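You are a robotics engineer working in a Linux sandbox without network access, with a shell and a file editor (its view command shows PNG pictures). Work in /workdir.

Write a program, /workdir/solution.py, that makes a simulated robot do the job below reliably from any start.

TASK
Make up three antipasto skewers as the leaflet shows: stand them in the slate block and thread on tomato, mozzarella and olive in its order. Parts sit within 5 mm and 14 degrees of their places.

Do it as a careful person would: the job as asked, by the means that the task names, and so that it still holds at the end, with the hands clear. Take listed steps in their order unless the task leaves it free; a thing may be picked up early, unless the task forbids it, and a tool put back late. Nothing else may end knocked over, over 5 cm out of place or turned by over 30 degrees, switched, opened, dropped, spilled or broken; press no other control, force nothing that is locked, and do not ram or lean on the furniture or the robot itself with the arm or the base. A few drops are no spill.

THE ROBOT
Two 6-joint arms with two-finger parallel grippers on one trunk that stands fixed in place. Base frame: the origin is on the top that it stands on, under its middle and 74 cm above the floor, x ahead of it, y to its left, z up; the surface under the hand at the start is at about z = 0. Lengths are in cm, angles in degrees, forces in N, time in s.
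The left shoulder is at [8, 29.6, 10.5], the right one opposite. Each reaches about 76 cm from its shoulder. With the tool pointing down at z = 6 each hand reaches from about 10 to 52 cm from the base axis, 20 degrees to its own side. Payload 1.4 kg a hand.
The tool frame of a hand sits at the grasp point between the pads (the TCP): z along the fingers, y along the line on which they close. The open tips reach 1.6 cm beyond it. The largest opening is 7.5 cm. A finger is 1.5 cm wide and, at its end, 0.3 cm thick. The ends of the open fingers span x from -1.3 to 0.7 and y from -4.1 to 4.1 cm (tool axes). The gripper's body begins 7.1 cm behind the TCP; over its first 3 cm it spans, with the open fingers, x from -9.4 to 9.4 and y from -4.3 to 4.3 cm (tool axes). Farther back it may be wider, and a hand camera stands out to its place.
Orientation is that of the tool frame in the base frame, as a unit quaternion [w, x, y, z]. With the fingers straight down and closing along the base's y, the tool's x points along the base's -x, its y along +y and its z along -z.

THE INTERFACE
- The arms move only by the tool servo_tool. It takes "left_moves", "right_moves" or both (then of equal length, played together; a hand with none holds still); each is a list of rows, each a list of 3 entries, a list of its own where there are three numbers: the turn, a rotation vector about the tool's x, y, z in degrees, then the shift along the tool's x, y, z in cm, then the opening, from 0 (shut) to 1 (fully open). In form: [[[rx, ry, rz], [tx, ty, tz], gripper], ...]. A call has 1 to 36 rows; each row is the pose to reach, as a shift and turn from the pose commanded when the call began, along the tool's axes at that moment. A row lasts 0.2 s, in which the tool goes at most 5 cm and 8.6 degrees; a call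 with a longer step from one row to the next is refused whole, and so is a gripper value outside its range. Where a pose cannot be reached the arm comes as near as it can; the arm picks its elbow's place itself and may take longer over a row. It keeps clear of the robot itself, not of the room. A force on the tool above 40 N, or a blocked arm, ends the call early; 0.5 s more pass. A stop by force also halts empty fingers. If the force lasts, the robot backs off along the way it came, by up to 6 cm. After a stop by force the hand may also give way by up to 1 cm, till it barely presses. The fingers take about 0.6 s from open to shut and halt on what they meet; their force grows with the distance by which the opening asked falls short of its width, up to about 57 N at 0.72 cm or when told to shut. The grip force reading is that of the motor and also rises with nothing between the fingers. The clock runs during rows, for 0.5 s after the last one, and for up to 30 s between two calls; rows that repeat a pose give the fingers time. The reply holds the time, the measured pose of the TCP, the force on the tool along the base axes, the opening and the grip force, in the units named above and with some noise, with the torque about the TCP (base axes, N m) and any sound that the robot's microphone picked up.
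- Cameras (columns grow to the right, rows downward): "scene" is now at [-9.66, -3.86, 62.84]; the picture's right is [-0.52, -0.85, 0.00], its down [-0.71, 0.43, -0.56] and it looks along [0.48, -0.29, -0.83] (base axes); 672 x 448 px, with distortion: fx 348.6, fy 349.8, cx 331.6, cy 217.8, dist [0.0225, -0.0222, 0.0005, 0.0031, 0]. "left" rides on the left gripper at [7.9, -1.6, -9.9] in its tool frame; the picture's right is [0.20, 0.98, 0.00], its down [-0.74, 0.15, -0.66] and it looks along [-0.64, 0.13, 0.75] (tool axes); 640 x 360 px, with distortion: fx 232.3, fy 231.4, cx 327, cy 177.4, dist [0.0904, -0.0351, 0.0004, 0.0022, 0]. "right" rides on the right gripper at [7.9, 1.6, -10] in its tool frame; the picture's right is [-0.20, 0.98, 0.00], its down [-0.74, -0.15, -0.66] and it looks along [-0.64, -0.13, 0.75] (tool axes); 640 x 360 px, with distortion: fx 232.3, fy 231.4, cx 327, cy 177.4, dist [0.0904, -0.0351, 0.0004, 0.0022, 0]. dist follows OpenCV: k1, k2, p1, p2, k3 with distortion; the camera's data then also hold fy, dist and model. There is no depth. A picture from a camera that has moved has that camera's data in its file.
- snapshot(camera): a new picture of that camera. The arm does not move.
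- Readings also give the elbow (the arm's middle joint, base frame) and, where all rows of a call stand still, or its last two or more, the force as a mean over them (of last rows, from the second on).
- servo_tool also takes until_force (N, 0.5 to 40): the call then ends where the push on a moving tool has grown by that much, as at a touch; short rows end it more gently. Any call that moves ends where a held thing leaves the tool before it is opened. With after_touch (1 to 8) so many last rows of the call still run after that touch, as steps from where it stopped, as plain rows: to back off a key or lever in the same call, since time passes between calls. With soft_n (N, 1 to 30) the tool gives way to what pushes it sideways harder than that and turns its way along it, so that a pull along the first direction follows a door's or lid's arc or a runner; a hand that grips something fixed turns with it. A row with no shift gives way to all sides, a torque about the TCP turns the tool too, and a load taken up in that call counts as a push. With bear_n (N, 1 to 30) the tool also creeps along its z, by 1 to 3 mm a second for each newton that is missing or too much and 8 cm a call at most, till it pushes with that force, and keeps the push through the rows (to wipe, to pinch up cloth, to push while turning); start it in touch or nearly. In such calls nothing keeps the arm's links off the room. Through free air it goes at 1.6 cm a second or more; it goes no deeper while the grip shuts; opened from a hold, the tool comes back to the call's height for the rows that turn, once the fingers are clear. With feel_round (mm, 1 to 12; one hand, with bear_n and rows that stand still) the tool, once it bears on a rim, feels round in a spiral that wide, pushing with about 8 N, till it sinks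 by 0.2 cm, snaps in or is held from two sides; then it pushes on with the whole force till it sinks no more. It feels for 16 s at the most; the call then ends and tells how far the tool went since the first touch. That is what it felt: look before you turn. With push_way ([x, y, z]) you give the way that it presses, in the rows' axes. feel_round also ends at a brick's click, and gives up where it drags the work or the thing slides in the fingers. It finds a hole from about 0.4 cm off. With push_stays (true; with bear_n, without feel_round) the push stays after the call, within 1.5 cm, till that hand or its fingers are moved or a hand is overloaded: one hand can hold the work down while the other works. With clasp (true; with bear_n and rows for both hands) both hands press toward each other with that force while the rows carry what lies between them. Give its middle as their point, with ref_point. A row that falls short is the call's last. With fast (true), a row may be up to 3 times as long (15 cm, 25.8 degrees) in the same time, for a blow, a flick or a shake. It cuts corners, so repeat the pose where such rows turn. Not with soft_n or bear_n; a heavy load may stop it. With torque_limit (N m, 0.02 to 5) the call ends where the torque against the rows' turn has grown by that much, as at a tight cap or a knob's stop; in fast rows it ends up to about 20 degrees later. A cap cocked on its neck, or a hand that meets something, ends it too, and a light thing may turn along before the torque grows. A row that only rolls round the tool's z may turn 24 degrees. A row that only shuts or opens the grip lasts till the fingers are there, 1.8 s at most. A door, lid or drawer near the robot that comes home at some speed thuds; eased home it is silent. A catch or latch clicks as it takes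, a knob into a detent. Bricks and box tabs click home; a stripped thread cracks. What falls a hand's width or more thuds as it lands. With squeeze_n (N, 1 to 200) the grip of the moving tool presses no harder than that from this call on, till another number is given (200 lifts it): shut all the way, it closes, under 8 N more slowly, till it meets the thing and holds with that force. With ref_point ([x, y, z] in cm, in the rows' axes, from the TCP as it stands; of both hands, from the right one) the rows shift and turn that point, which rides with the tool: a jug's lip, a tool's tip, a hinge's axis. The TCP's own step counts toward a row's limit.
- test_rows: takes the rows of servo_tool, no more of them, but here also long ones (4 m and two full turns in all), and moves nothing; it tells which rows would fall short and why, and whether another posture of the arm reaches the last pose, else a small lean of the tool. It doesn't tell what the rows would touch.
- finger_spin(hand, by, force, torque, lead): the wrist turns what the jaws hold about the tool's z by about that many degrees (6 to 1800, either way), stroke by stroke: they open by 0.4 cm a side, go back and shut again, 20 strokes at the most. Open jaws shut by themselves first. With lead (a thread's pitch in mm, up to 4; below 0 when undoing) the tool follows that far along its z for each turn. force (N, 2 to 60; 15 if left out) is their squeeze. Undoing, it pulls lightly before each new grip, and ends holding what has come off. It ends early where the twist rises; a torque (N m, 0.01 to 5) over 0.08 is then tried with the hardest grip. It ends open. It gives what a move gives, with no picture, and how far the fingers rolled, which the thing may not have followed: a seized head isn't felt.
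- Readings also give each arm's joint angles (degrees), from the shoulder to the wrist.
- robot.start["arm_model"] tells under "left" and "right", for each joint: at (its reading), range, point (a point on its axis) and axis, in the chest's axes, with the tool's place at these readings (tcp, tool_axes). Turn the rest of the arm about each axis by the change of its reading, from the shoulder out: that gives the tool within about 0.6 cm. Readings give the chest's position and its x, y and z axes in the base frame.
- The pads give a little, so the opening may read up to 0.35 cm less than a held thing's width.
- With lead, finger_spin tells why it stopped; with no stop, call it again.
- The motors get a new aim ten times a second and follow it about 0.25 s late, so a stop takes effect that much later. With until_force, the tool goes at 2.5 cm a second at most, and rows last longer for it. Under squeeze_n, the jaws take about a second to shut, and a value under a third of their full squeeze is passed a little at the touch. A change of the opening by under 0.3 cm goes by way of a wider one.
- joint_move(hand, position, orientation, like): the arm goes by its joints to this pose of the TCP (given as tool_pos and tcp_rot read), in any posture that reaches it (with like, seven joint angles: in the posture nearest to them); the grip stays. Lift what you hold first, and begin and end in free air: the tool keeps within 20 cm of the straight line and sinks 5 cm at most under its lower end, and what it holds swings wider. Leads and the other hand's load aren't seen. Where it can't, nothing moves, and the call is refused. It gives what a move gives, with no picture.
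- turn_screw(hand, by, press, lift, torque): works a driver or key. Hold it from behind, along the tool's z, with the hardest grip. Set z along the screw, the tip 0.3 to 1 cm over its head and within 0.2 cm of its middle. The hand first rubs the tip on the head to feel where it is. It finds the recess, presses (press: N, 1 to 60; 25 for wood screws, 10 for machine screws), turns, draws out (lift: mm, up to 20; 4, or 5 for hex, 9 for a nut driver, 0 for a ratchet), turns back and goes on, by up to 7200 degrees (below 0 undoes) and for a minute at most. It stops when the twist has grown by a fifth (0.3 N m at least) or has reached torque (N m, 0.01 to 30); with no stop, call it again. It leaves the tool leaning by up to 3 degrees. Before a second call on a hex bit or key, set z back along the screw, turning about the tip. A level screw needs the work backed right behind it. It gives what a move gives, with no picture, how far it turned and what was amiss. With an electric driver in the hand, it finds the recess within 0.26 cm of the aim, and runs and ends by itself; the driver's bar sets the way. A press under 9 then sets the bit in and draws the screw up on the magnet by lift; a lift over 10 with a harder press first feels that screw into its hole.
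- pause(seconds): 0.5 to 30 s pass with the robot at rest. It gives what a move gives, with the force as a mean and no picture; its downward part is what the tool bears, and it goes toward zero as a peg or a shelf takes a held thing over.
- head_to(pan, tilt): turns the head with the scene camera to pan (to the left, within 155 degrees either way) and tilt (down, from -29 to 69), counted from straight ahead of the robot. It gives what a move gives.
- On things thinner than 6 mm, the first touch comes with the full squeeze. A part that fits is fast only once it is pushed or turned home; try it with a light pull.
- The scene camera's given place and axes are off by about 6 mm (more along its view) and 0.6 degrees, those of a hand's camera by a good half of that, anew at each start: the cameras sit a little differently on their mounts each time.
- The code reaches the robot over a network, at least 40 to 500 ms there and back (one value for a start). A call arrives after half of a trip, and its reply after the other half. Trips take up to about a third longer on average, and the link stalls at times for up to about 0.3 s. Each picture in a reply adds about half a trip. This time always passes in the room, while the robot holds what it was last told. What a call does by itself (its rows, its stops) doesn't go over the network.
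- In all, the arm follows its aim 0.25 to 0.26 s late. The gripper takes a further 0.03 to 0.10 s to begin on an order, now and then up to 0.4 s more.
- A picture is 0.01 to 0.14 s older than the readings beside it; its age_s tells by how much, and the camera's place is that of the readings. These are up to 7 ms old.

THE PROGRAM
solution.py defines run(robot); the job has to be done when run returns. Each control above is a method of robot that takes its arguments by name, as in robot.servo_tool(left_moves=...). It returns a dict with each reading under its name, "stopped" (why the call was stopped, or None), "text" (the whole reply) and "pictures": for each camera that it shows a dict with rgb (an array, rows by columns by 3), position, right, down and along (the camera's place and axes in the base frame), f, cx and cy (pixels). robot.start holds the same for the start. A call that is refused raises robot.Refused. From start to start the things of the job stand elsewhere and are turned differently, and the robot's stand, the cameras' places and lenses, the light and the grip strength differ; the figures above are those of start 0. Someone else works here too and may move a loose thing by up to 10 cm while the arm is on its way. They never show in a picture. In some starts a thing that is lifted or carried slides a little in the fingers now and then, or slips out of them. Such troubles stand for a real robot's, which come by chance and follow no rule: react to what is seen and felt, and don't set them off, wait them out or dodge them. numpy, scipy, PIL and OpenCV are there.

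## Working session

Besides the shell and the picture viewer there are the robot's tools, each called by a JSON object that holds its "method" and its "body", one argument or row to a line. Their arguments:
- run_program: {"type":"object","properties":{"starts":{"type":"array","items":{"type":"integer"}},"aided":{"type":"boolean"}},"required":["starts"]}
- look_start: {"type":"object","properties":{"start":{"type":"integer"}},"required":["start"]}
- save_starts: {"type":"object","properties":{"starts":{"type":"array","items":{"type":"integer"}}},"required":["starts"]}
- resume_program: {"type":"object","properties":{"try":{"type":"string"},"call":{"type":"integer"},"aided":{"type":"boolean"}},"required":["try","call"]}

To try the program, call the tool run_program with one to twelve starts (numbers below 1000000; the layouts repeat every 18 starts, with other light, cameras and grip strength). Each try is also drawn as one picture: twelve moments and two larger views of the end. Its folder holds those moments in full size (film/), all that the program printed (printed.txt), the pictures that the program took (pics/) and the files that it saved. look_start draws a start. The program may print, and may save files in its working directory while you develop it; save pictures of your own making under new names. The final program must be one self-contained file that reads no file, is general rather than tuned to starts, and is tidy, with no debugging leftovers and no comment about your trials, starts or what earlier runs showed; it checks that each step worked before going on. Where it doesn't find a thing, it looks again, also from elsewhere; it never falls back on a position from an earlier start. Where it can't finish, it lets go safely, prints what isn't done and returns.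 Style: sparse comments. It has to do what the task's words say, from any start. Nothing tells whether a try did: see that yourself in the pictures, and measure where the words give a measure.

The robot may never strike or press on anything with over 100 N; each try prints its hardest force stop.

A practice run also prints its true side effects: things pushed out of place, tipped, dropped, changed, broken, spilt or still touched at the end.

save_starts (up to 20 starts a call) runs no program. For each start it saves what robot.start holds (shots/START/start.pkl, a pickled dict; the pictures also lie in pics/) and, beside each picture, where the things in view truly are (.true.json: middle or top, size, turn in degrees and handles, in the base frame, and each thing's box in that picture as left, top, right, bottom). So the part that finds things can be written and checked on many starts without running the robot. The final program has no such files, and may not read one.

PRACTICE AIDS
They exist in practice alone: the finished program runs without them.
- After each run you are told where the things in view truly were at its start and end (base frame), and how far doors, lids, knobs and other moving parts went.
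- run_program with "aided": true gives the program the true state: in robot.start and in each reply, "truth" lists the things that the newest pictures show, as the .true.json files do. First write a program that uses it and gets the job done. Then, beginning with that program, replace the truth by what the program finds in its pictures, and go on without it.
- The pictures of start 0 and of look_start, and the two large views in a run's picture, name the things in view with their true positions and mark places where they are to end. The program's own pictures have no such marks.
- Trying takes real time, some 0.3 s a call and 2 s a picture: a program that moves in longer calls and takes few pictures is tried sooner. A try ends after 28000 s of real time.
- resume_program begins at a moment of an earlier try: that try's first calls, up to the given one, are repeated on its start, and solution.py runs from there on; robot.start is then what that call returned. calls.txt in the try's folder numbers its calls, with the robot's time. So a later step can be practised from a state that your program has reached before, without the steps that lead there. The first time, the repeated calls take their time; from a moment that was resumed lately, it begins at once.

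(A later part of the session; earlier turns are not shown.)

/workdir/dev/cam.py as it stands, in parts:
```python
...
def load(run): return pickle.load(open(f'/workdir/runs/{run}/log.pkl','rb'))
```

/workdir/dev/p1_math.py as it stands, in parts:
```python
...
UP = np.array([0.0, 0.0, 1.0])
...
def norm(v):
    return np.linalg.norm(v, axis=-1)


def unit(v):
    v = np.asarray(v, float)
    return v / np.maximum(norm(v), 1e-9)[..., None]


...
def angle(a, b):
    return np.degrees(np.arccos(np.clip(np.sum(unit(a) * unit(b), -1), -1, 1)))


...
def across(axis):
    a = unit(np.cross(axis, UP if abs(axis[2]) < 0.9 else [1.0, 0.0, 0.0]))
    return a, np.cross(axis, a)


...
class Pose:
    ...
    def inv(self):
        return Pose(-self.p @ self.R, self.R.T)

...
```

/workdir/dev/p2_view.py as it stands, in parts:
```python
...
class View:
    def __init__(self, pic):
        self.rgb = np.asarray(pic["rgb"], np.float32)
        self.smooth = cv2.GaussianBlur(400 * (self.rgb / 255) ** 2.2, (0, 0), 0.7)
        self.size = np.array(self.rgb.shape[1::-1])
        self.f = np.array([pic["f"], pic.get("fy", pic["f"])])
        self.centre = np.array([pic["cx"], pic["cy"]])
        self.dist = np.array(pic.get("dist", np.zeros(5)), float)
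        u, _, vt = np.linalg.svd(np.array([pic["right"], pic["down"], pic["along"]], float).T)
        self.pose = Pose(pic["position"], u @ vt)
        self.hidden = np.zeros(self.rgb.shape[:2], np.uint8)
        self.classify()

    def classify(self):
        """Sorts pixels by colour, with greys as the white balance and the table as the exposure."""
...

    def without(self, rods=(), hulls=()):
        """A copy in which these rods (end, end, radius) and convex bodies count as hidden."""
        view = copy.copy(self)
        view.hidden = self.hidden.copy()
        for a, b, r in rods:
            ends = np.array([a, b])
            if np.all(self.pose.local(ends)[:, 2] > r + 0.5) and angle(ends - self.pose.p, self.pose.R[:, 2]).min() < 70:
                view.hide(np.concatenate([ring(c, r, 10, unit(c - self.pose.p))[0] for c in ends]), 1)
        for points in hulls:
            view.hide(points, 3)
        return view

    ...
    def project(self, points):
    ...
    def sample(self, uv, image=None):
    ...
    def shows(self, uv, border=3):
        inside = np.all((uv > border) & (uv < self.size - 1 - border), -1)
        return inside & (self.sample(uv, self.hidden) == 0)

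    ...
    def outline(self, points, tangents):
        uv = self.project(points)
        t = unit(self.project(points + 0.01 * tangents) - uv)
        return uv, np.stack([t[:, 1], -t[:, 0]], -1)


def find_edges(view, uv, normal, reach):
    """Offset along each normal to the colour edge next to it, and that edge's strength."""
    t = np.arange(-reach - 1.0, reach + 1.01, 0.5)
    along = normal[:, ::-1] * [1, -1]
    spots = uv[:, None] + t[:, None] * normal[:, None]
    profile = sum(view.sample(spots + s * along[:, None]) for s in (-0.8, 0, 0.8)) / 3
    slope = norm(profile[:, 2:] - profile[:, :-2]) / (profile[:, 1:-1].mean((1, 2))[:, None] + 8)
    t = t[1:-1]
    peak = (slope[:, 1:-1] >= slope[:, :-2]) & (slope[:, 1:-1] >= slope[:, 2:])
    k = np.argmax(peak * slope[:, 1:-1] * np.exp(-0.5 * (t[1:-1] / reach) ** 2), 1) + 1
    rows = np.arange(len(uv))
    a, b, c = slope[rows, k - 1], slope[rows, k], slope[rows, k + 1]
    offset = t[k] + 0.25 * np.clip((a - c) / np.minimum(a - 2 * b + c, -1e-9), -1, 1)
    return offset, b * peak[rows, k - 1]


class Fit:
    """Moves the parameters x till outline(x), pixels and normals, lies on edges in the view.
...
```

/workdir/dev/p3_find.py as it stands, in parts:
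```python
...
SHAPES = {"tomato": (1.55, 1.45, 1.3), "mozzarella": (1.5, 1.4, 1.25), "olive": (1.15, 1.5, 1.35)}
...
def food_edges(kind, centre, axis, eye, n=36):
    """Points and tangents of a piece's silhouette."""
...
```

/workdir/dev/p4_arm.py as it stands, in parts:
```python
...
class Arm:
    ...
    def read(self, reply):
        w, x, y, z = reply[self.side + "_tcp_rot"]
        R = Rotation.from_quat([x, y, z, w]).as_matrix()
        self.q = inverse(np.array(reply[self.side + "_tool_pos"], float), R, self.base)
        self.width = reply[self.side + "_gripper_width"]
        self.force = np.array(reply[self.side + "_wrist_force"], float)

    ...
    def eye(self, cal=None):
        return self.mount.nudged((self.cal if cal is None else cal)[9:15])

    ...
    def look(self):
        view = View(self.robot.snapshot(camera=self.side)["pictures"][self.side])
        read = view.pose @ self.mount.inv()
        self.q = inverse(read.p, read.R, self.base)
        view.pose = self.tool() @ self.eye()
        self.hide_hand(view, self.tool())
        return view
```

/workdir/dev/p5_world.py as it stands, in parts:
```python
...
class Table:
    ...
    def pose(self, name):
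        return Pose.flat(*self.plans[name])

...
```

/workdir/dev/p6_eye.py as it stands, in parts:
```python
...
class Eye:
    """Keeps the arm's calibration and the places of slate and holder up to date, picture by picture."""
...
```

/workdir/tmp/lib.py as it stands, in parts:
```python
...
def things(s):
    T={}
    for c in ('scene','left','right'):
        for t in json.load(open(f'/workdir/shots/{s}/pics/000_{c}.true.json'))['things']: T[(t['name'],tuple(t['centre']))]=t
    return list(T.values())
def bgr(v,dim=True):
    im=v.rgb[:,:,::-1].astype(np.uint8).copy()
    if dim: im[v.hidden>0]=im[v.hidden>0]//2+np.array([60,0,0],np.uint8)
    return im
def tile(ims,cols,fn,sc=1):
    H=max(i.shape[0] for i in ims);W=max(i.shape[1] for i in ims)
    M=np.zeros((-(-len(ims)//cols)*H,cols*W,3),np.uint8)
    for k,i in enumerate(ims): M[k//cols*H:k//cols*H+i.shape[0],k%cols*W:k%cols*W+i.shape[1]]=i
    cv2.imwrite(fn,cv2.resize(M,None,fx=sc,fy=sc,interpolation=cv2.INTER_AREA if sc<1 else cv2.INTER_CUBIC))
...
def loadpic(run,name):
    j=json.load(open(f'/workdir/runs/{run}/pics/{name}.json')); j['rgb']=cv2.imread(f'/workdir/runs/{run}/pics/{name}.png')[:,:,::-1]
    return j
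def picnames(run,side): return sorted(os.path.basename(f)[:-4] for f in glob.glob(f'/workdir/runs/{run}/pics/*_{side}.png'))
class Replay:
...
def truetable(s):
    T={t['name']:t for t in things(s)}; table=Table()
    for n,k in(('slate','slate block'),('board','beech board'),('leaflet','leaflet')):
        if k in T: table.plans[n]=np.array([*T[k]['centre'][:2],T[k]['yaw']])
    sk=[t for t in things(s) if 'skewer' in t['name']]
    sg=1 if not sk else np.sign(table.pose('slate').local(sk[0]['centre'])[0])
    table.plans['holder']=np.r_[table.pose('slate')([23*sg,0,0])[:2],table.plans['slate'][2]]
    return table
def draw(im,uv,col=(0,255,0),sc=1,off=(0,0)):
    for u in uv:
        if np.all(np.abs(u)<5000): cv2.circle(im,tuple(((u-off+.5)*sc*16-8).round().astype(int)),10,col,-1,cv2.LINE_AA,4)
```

View /workdir/tmp/a.png

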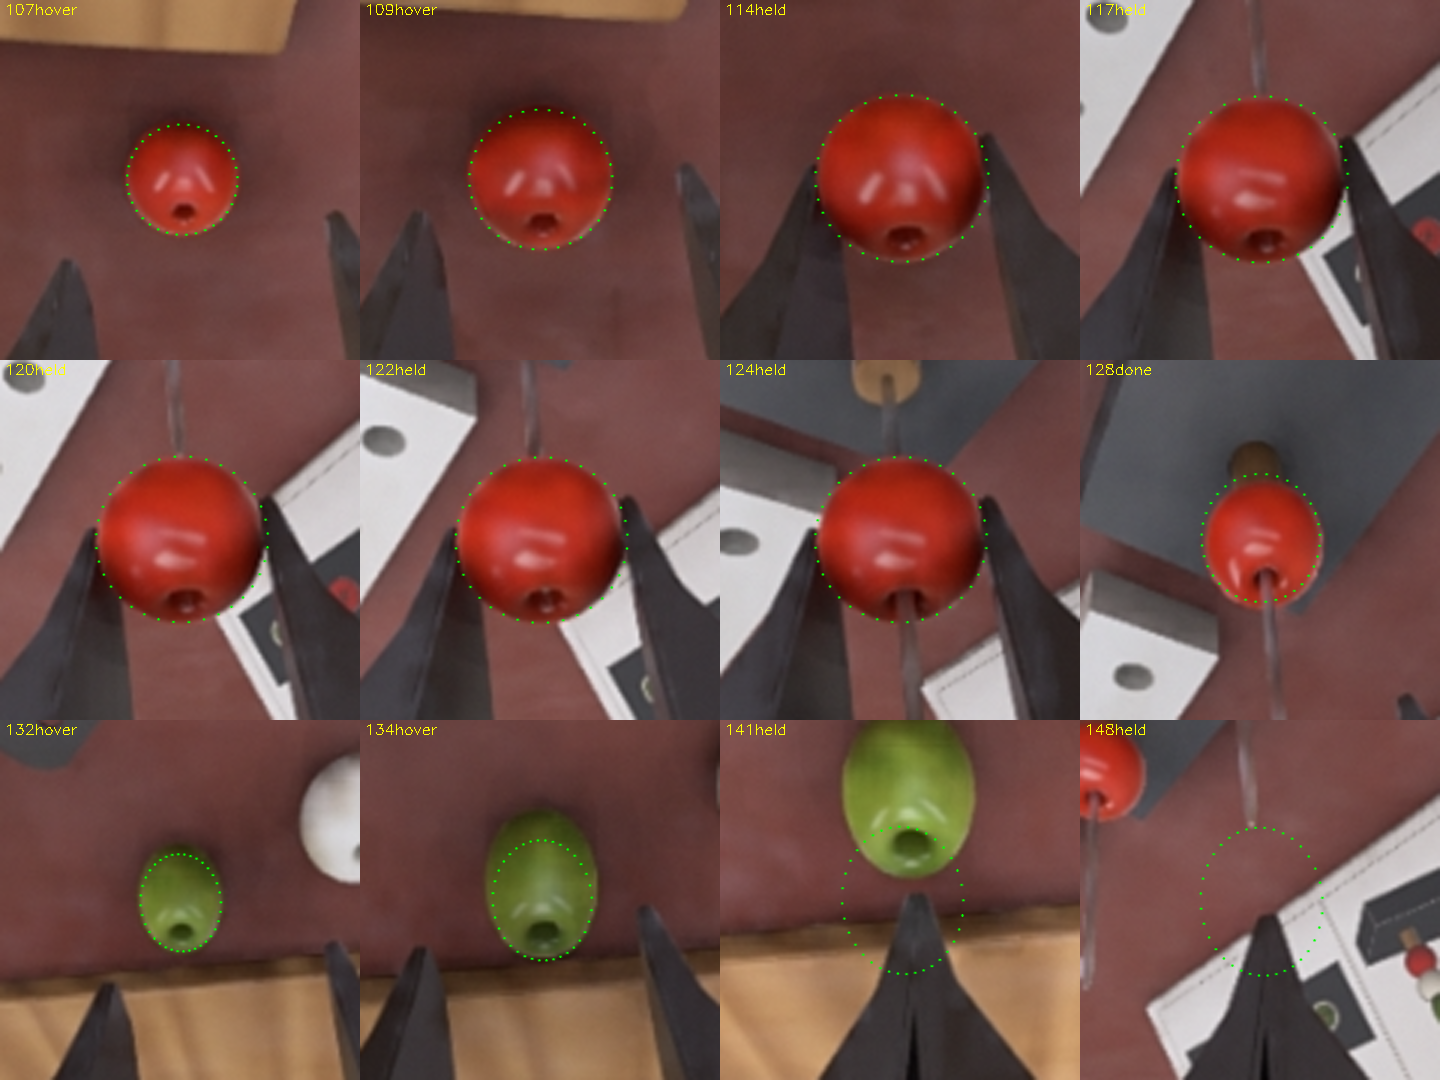

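```bash
cd /workdir; python3 - <<'E'
t=open('/workdir/dev/p2_view.py').read()
t=t.replace('''        self.classify()

''','''        self.mix = np.eye(3)
        self.classify()

''',1)
t=t.replace('''    def without(self''','''    def unshaded(self, uv):
        """A copy whose edges hardly answer to light and shade on the colour seen at these pixels."""
        view, colour = copy.copy(self), unit(np.median(unit(self.sample(uv)), 0))
        view.mix = np.eye(3) - 0.85 * np.outer(colour, colour)
        return view

    def without(self''')
t=t.replace("slope = norm(profile[:, 2:] - profile[:, :-2]) /","slope = norm((profile[:, 2:] - profile[:, :-2]) @ view.mix) /")
open('/workdir/dev/p2_view.py','w').write(t)
E
cat > tmp/t8.py <<'E'
from lib import *
import lib
D=[]
for run,side in(('007_start0','right'),('007_start18','right'),('007_start6','left')):
    r=Replay(run); table=truetable(r.num); arm=Arm(r,side); eye=Eye(arm,table); true=table.pose('slate')
    foods=[(k,np.array(t['centre'])) for k in SHAPES for t in things(r.num) if k in t['name'] and t['size'][0]<4]
    for name in picnames(run,side)[1:]:
        r.name=name; v=eye.look()
        if not v.fixed: continue
        v.pose=true@table.pose('slate').inv()@v.pose
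        for k,c in foods:
            c=c.copy(); c[2]=SHAPES[k][2]+(1.2 if c[2]>2 else 0)
            uv=v.project(food_edges(k,c,UP,v.pose.p)[0])
            if v.shows(uv).all() and norm(c-v.pose.p)<27: D.append((k,c,run,name,v.pose.p,v.pose.R))
pickle.dump(D,open('tmp/foods.pkl','wb'))
from collections import Counter
print(Counter(d[0] for d in D))
E
python3 tmp/t8.py; cat > tmp/t9.py <<'E'
from lib import *
import lib
D=pickle.load(open('tmp/foods.pkl','rb')); ims=[]
for kind in SHAPES:
  for un in (0,1):
    X=[];n=0
    for k,c,run,name,p,R in sorted([d for d in D if d[0]==kind],key=lambda d:norm(d[1]-d[4]))[:14]:
        v=View(loadpic(run,name)); v.pose=Pose(p,R); s0=SHAPES[k]
        mid=v.project(c); rim=v.project(food_edges(k,c,UP,p)[0])
        if un: v=v.unshaded(mid+.6*(rim-mid))
        a,b=across(unit(c-p))
        def out(x):
            SHAPES[k]=(s0[0]+x[2],s0[1]+x[3],s0[2]); o=v.outline(*food_edges(k,c+x[0]*a+x[1]*b,UP,p)); SHAPES[k]=s0; return o
        f=Fit(v,out,np.zeros(4),[.3,.3,.1,.2],(5,4,3,2,2)); X.append([*f.x,f.share,angle(c-p,-UP),norm(c-p)])
        if un and n<5:
            n+=1; o=np.clip(mid.round().astype(int)-30,0,[580,300]); im=cv2.resize(bgr(v)[o[1]:o[1]+60,o[0]:o[0]+60],None,fx=4.5,fy=4.5,interpolation=cv2.INTER_CUBIC); draw(im,out(f.x)[0],sc=4.5,off=o); ims.append(im)
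    X=np.array(X); print(kind,un,len(X),'median',np.median(X,0),'sd',X.std(0))
tile(ims,5,'tmp/a.png')
E
python3 tmp/t9.py
```

```text
Counter({'tomato': 16, 'olive': 6, 'mozzarella': 5})
tomato 0 14 median [ 0.06 -0.06 -0.03  0.05  0.79 29.43 25.08] sd [0.04 0.08 0.03 0.17 0.09 6.59 1.75]
tomato 1 14 median [ 0.04 -0.02 -0.04 -0.07  0.94 29.43 25.08] sd [0.02 0.05 0.01 0.15 0.06 6.59 1.75]
mozzarella 0 5 median [-0.01 -0.03 -0.04  0.02  1.   34.39 26.41] sd [0.01 0.02 0.01 0.03 0.06 7.64 0.34]
mozzarella 1 5 median [-0.02 -0.03 -0.04 -0.    1.   34.39 26.41] sd [0.01 0.03 0.01 0.04 0.04 7.64 0.34]
olive 0 6 median [-0.09 -0.14 -0.02 -0.15  0.82 39.06 23.9 ] sd [0.03 0.1  0.02 0.2  0.05 4.45 0.8 ]
olive 1 6 median [-0.11 -0.   -0.06  0.27  0.9  39.06 23.9 ] sd [0.03 0.02 0.01 0.02 0.02 4.45 0.8 ]
```

View /workdir/tmp/a.png

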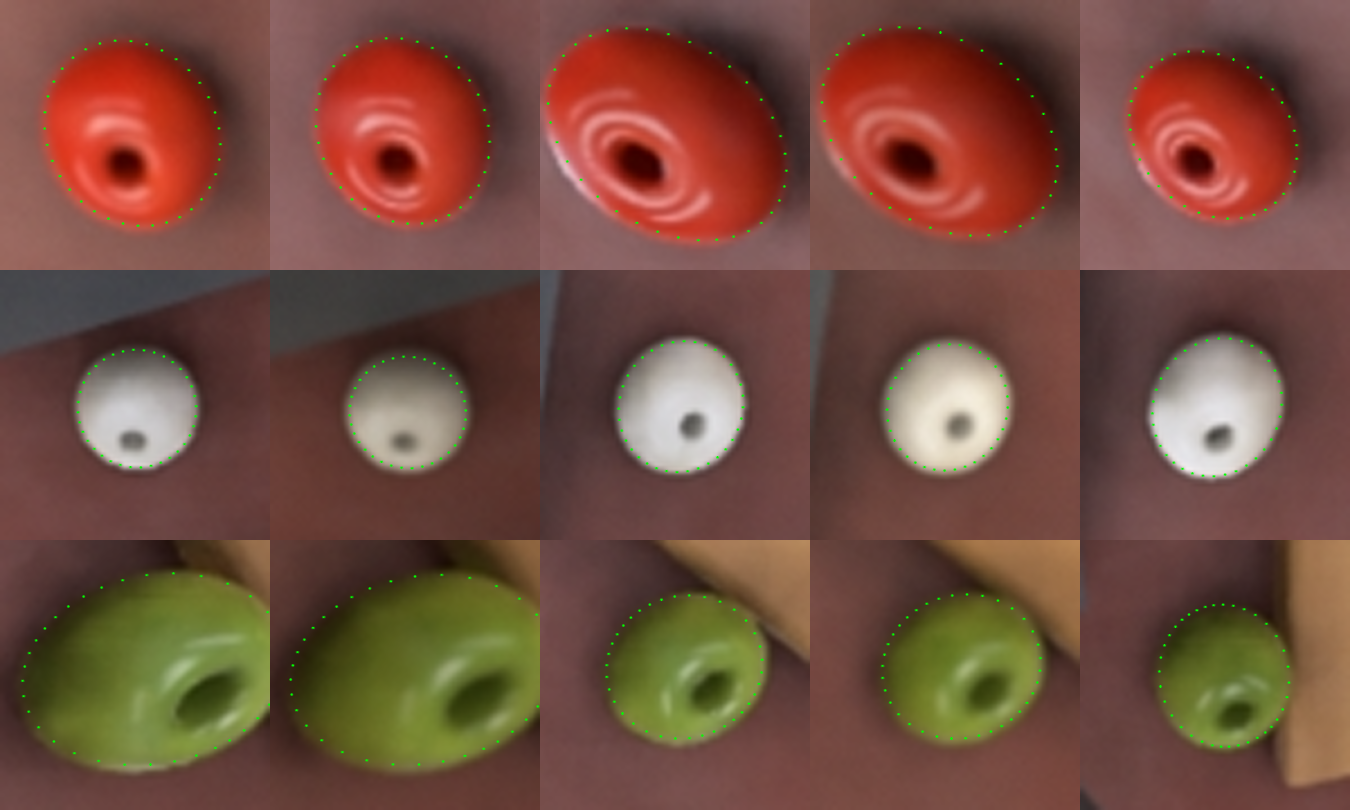

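```bash
cd /workdir; wc -l dev/p*.py dev/x*.py tmp/lib.py; cat dev/p1_math.py dev/p2_view.py
```

```text
  119 dev/p1_math.py
  184 dev/p2_view.py
  172 dev/p3_find.py
  225 dev/p4_arm.py
  208 dev/p5_world.py
   95 dev/p6_eye.py
  297 dev/p7_job.py
   49 dev/x1.py
   65 dev/x2.py
   16 dev/x3.py
    7 dev/x4.py
   31 dev/xbase.py
   40 tmp/lib.py
 1508 total
"""Stands three skewers in the slate block and threads tomato, mozzarella and olive on them.

The head camera maps the table. The hand camera, located by the slate's outline, guides every
grasp and insertion, since the arm's own readings are some millimetres and degrees off.
Lengths are in cm, angles in degrees.
"""
import copy
import itertools

import cv2
import numpy as np
from scipy import ndimage
from scipy.optimize import least_squares
from scipy.spatial.transform import Rotation

UP = np.array([0.0, 0.0, 1.0])
DOWN = np.diag([-1.0, 1.0, -1.0])


def norm(v):
    return np.linalg.norm(v, axis=-1)


def unit(v):
    v = np.asarray(v, float)
    return v / np.maximum(norm(v), 1e-9)[..., None]


def wrap(a, period=360.0):
    return (a + period / 2) % period - period / 2


def heading(v):
    return np.degrees(np.arctan2(v[..., 1], v[..., 0]))


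def angle(a, b):
    return np.degrees(np.arccos(np.clip(np.sum(unit(a) * unit(b), -1), -1, 1)))


def about(axis, a):
    a = np.radians(np.asarray(a, float))
    M = np.zeros(a.shape + (3, 3))
    i, j = (axis + 1) % 3, (axis + 2) % 3
    M[..., axis, axis] = 1
    M[..., i, i] = M[..., j, j] = np.cos(a)
    M[..., j, i] = np.sin(a)
    M[..., i, j] = -np.sin(a)
    return M


def turn(v):
    return cv2.Rodrigues(np.radians(np.asarray(v, float)))[0]


def turn_of(R):
    return np.degrees(Rotation.from_matrix(R).as_rotvec())


def swing(a, b):
    """The shortest rotation that takes direction a to direction b."""
    return turn(unit(np.cross(a, b)) * angle(a, b))


def attitude(yaw, pitch):
    """Fingers down, leaning by pitch toward the heading yaw, away from the hand camera."""
    return about(2, yaw) @ about(1, -np.asarray(pitch, float)) @ DOWN


def across(axis):
    a = unit(np.cross(axis, UP if abs(axis[2]) < 0.9 else [1.0, 0.0, 0.0]))
    return a, np.cross(axis, a)


def ring(centre, radius, n, axis=UP):
    """Points on a circle and their tangents."""
    a, b = across(axis)
    t = np.linspace(0, 2 * np.pi, n, endpoint=False)[:, None]
    return centre + radius * (np.cos(t) * a + np.sin(t) * b), np.cos(t) * b - np.sin(t) * a


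def line(a, b, n):
    a, b = np.asarray(a, float), np.asarray(b, float)
    t = ((np.arange(n) + 0.5) / n)[:, None]
    return a + t * (b - a), np.tile(unit(b - a), (n, 1))


def joined(parts):
    return tuple(np.concatenate(p) for p in zip(*parts))


class Pose:
    def __init__(self, p, R):
        self.p, self.R = np.array(p, float), np.array(R, float)

    @staticmethod
    def flat(x, y, yaw):
        return Pose([x, y, 0.0], about(2, yaw))

    def __call__(self, points):
        return np.asarray(points, float) @ self.R.T + self.p

    def __matmul__(self, other):
        return Pose(self(other.p), self.R @ other.R)

    def local(self, points):
        return (np.asarray(points, float) - self.p) @ self.R

    def inv(self):
        return Pose(-self.p @ self.R, self.R.T)

    def shifted(self, by):
        return Pose(self.p + by, self.R)

    def nudged(self, x):
        return Pose(self.p + x[:3], turn(x[3:6]) @ self.R)

    def plan(self):
        return np.array([self.p[0], self.p[1], heading(self.R[:, 0])])


# ---------------------------------------------------------------- pictures

class View:
    def __init__(self, pic):
        self.rgb = np.asarray(pic["rgb"], np.float32)
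        self.smooth = cv2.GaussianBlur(400 * (self.rgb / 255) ** 2.2, (0, 0), 0.7)
        self.size = np.array(self.rgb.shape[1::-1])
        self.f = np.array([pic["f"], pic.get("fy", pic["f"])])
        self.centre = np.array([pic["cx"], pic["cy"]])
        self.dist = np.array(pic.get("dist", np.zeros(5)), float)
        u, _, vt = np.linalg.svd(np.array([pic["right"], pic["down"], pic["along"]], float).T)
        self.pose = Pose(pic["position"], u @ vt)
        self.hidden = np.zeros(self.rgb.shape[:2], np.uint8)
        self.mix = np.eye(3)
        self.classify()

    def classify(self):
        """Sorts pixels by colour, with greys as the white balance and the table as the exposure."""
        log = np.log(cv2.GaussianBlur(self.rgb, (0, 0), 0.8) + 8)
        rg, gb, light = log[..., 0] - log[..., 1], log[..., 1] - log[..., 2], log.max(2)
        grey = (np.abs(rg - 0.03) < 0.15) & (np.abs(gb - 0.01) < 0.13) & (light > 4.0)
        if grey.sum() > 500:
            rg, gb = rg - np.median(rg[grey]), gb - np.median(gb[grey])
        table = (rg > 0.25) & (rg < 0.75) & (gb < 0.16)
        light = light - np.median(light[table] if table.sum() > 500 else light)
        plain = (rg < 0.17) & (gb < 0.22)
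        self.is_ = {
            "tomato": (rg > 0.72) & (rg + 0.5 * light + 0.5 * gb > 0.95),
            "olive": (rg < 0.06) & (gb > 0.42),
            "mozzarella": plain & (light > 0.1),
            "white": plain & (gb < 0.15) & (light > 0.1),
            "slate": plain & (light < 0.1),
            "wood": (rg > 0.08) & (rg < 0.45) & (gb > 0.2) & (light > 0.1),
            "table": (rg > 0.2) & (rg < 0.8) & (gb < 0.2),
        }

    def at(self, pose):
        view = copy.copy(self)
        view.pose = pose
        return view

    def unshaded(self, uv):
        """A copy whose edges hardly answer to light and shade on the colour seen at these pixels."""
        view, colour = copy.copy(self), unit(np.median(unit(self.sample(uv)), 0))
        view.mix = np.eye(3) - 0.85 * np.outer(colour, colour)
        return view

    def without(self, rods=(), hulls=()):
        """A copy in which these rods (end, end, radius) and convex bodies count as hidden."""
        view = copy.copy(self)
        view.hidden = self.hidden.copy()
        for a, b, r in rods:
            ends = np.array([a, b])
            if np.all(self.pose.local(ends)[:, 2] > r + 0.5) and angle(ends - self.pose.p, self.pose.R[:, 2]).min() < 70:
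                view.hide(np.concatenate([ring(c, r, 10, unit(c - self.pose.p))[0] for c in ends]), 1)
        for points in hulls:
            view.hide(points, 3)
        return view

    def share(self, uv, *colours):
        """How many of these pixels, as far as they are shown, have one of the colours."""
        uv = uv[self.shows(uv, 0)].round().astype(int)
        return np.any([self.is_[c][uv[:, 1], uv[:, 0]] for c in colours], 0).sum() / max(len(uv), 1)

    def project(self, points):
        q = self.pose.local(points)
        z = np.maximum(q[..., 2], 0.05)
        x, y = q[..., 0] / z, q[..., 1] / z
        r2 = np.minimum(x * x + y * y, 2.6)
        k1, k2, p1, p2, k3 = self.dist
        g = 1 + r2 * (k1 + r2 * (k2 + r2 * k3))
        xc, yc = np.clip(x, -2, 2), np.clip(y, -2, 2)
        u = x * g + 2 * p1 * xc * yc + p2 * (r2 + 2 * xc * xc)
        v = y * g + p1 * (r2 + 2 * yc * yc) + 2 * p2 * xc * yc
        return np.stack([u, v], -1) * self.f + self.centre

    def ray(self, uv):
        uv = np.asarray(uv, float)
        n = cv2.undistortPoints(((uv - self.centre) / self.f).reshape(-1, 1, 2), np.eye(3), self.dist)
        d = np.c_[n.reshape(-1, 2), np.ones(len(n))] @ self.pose.R.T
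        return unit(d).reshape(uv.shape[:-1] + (3,))

    def on_level(self, uv, z):
        d = self.ray(uv)
        return self.pose.p + d * (z - self.pose.p[2]) / np.minimum(d[..., 2:], -1e-3)

    def sample(self, uv, image=None):
        image = self.smooth if image is None else image
        uv = np.asarray(uv, np.float32)
        flat = np.clip(uv.reshape(-1, 2), -9, 2000)
        pad = np.zeros((-len(flat) % 512, 2), np.float32)
        grid = np.concatenate([flat, pad]).reshape(-1, 512, 2)
        out = cv2.remap(image, grid, None, cv2.INTER_LINEAR, borderMode=cv2.BORDER_REPLICATE)
        return out.reshape((-1,) + image.shape[2:])[:len(flat)].reshape(uv.shape[:-1] + image.shape[2:])

    def shows(self, uv, border=3):
        inside = np.all((uv > border) & (uv < self.size - 1 - border), -1)
        return inside & (self.sample(uv, self.hidden) == 0)

    def hide(self, points, grow=0):
        points = np.asarray(points, float)
        points = points[self.pose.local(points)[:, 2] > 0.5]
        if len(points) < 2:
            return
        hull = cv2.convexHull(np.clip(self.project(points), -3000, 3000).round().astype(np.int32))
        cv2.fillConvexPoly(self.hidden, hull, 255)
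        if grow:
            cv2.polylines(self.hidden, [hull], True, 255, 2 * grow + 1)

    def outline(self, points, tangents):
        uv = self.project(points)
        t = unit(self.project(points + 0.01 * tangents) - uv)
        return uv, np.stack([t[:, 1], -t[:, 0]], -1)


def find_edges(view, uv, normal, reach):
    """Offset along each normal to the colour edge next to it, and that edge's strength."""
    t = np.arange(-reach - 1.0, reach + 1.01, 0.5)
    along = normal[:, ::-1] * [1, -1]
    spots = uv[:, None] + t[:, None] * normal[:, None]
    profile = sum(view.sample(spots + s * along[:, None]) for s in (-0.8, 0, 0.8)) / 3
    slope = norm((profile[:, 2:] - profile[:, :-2]) @ view.mix) / (profile[:, 1:-1].mean((1, 2))[:, None] + 8)
    t = t[1:-1]
    peak = (slope[:, 1:-1] >= slope[:, :-2]) & (slope[:, 1:-1] >= slope[:, 2:])
    k = np.argmax(peak * slope[:, 1:-1] * np.exp(-0.5 * (t[1:-1] / reach) ** 2), 1) + 1
    rows = np.arange(len(uv))
    a, b, c = slope[rows, k - 1], slope[rows, k], slope[rows, k + 1]
    offset = t[k] + 0.25 * np.clip((a - c) / np.minimum(a - 2 * b + c, -1e-9), -1, 1)
    return offset, b * peak[rows, k - 1]


class Fit:
    """Moves the parameters x till outline(x), pixels and normals, lies on edges in the view.

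    The prior has the given mean and spread, a covariance or a list of deviations."""

    def __init__(self, view, outline, mean, spread, reaches=(6, 4, 3, 2, 2), start=None):
        mean, spread = np.array(mean, float), np.array(spread, float)
        self.cov = spread if spread.ndim == 2 else np.diag(spread ** 2)
        prior = np.linalg.inv(self.cov)
        self.x = x = np.array(mean if start is None else start, float)
        self.share, self.count, self.surprise, self.good = 0.0, 0, 0.0, None
        for reach in reaches:
            uv, normal = outline(x)
            seen = view.shows(uv)
            if seen.sum() < 6:
                return
            J = np.stack([np.sum((outline(x + 1e-3 * e)[0] - uv) * normal, 1) / 1e-3
                          for e in np.eye(len(x))], 1)[seen]
            offset, strength = find_edges(view, uv[seen], normal[seen], reach)
            trust = np.clip(strength / 0.04 - 0.6, 0, 1)
            step = np.zeros(len(x))
            for scale in np.geomspace(reach, max(reach / 5, 0.5), 5):
                w = trust / (1 + ((offset - J @ step) / scale) ** 2) ** 2 / 0.4 ** 2
                H = J.T @ (w[:, None] * J) + prior
                step = np.linalg.solve(H, J.T @ (w * offset) + prior @ (mean - x))
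            x += step
        self.good = np.zeros(len(seen), bool)
        self.good[seen] = (np.abs(offset - J @ step) < 0.9) & (trust > 0.3)
        self.count = int(self.good.sum())
        self.share = self.count / seen.sum()
        self.cov = np.linalg.inv(H)
        self.surprise = float(np.sqrt((x - mean) @ prior @ (x - mean)))


def block_edges(size, eye, step=0.5):
    """Visible edges of a box that stands on the origin, seen from eye."""
    half = np.array(size[:2]) / 2
    corners = half * np.array([[1, 1], [-1, 1], [-1, -1], [1, -1]])
    parts = []
    for a, b in zip(corners, np.roll(corners, -1, 0)):
        n = round(norm(b - a) / step)
        facing = np.dot(eye[:2] - a, unit(a + b)) / max(eye[2], 1.0)
        if not 0 < facing < 0.15:
            parts.append(line([*a, size[2]], [*b, size[2]], n))
        if facing > 0.15:
            parts.append(line([*a, 0], [*b, 0], n // 2))
    return joined(parts)


def box_corners(lo, hi):
    return np.array(list(itertools.product(*zip(lo, hi))), float)
```

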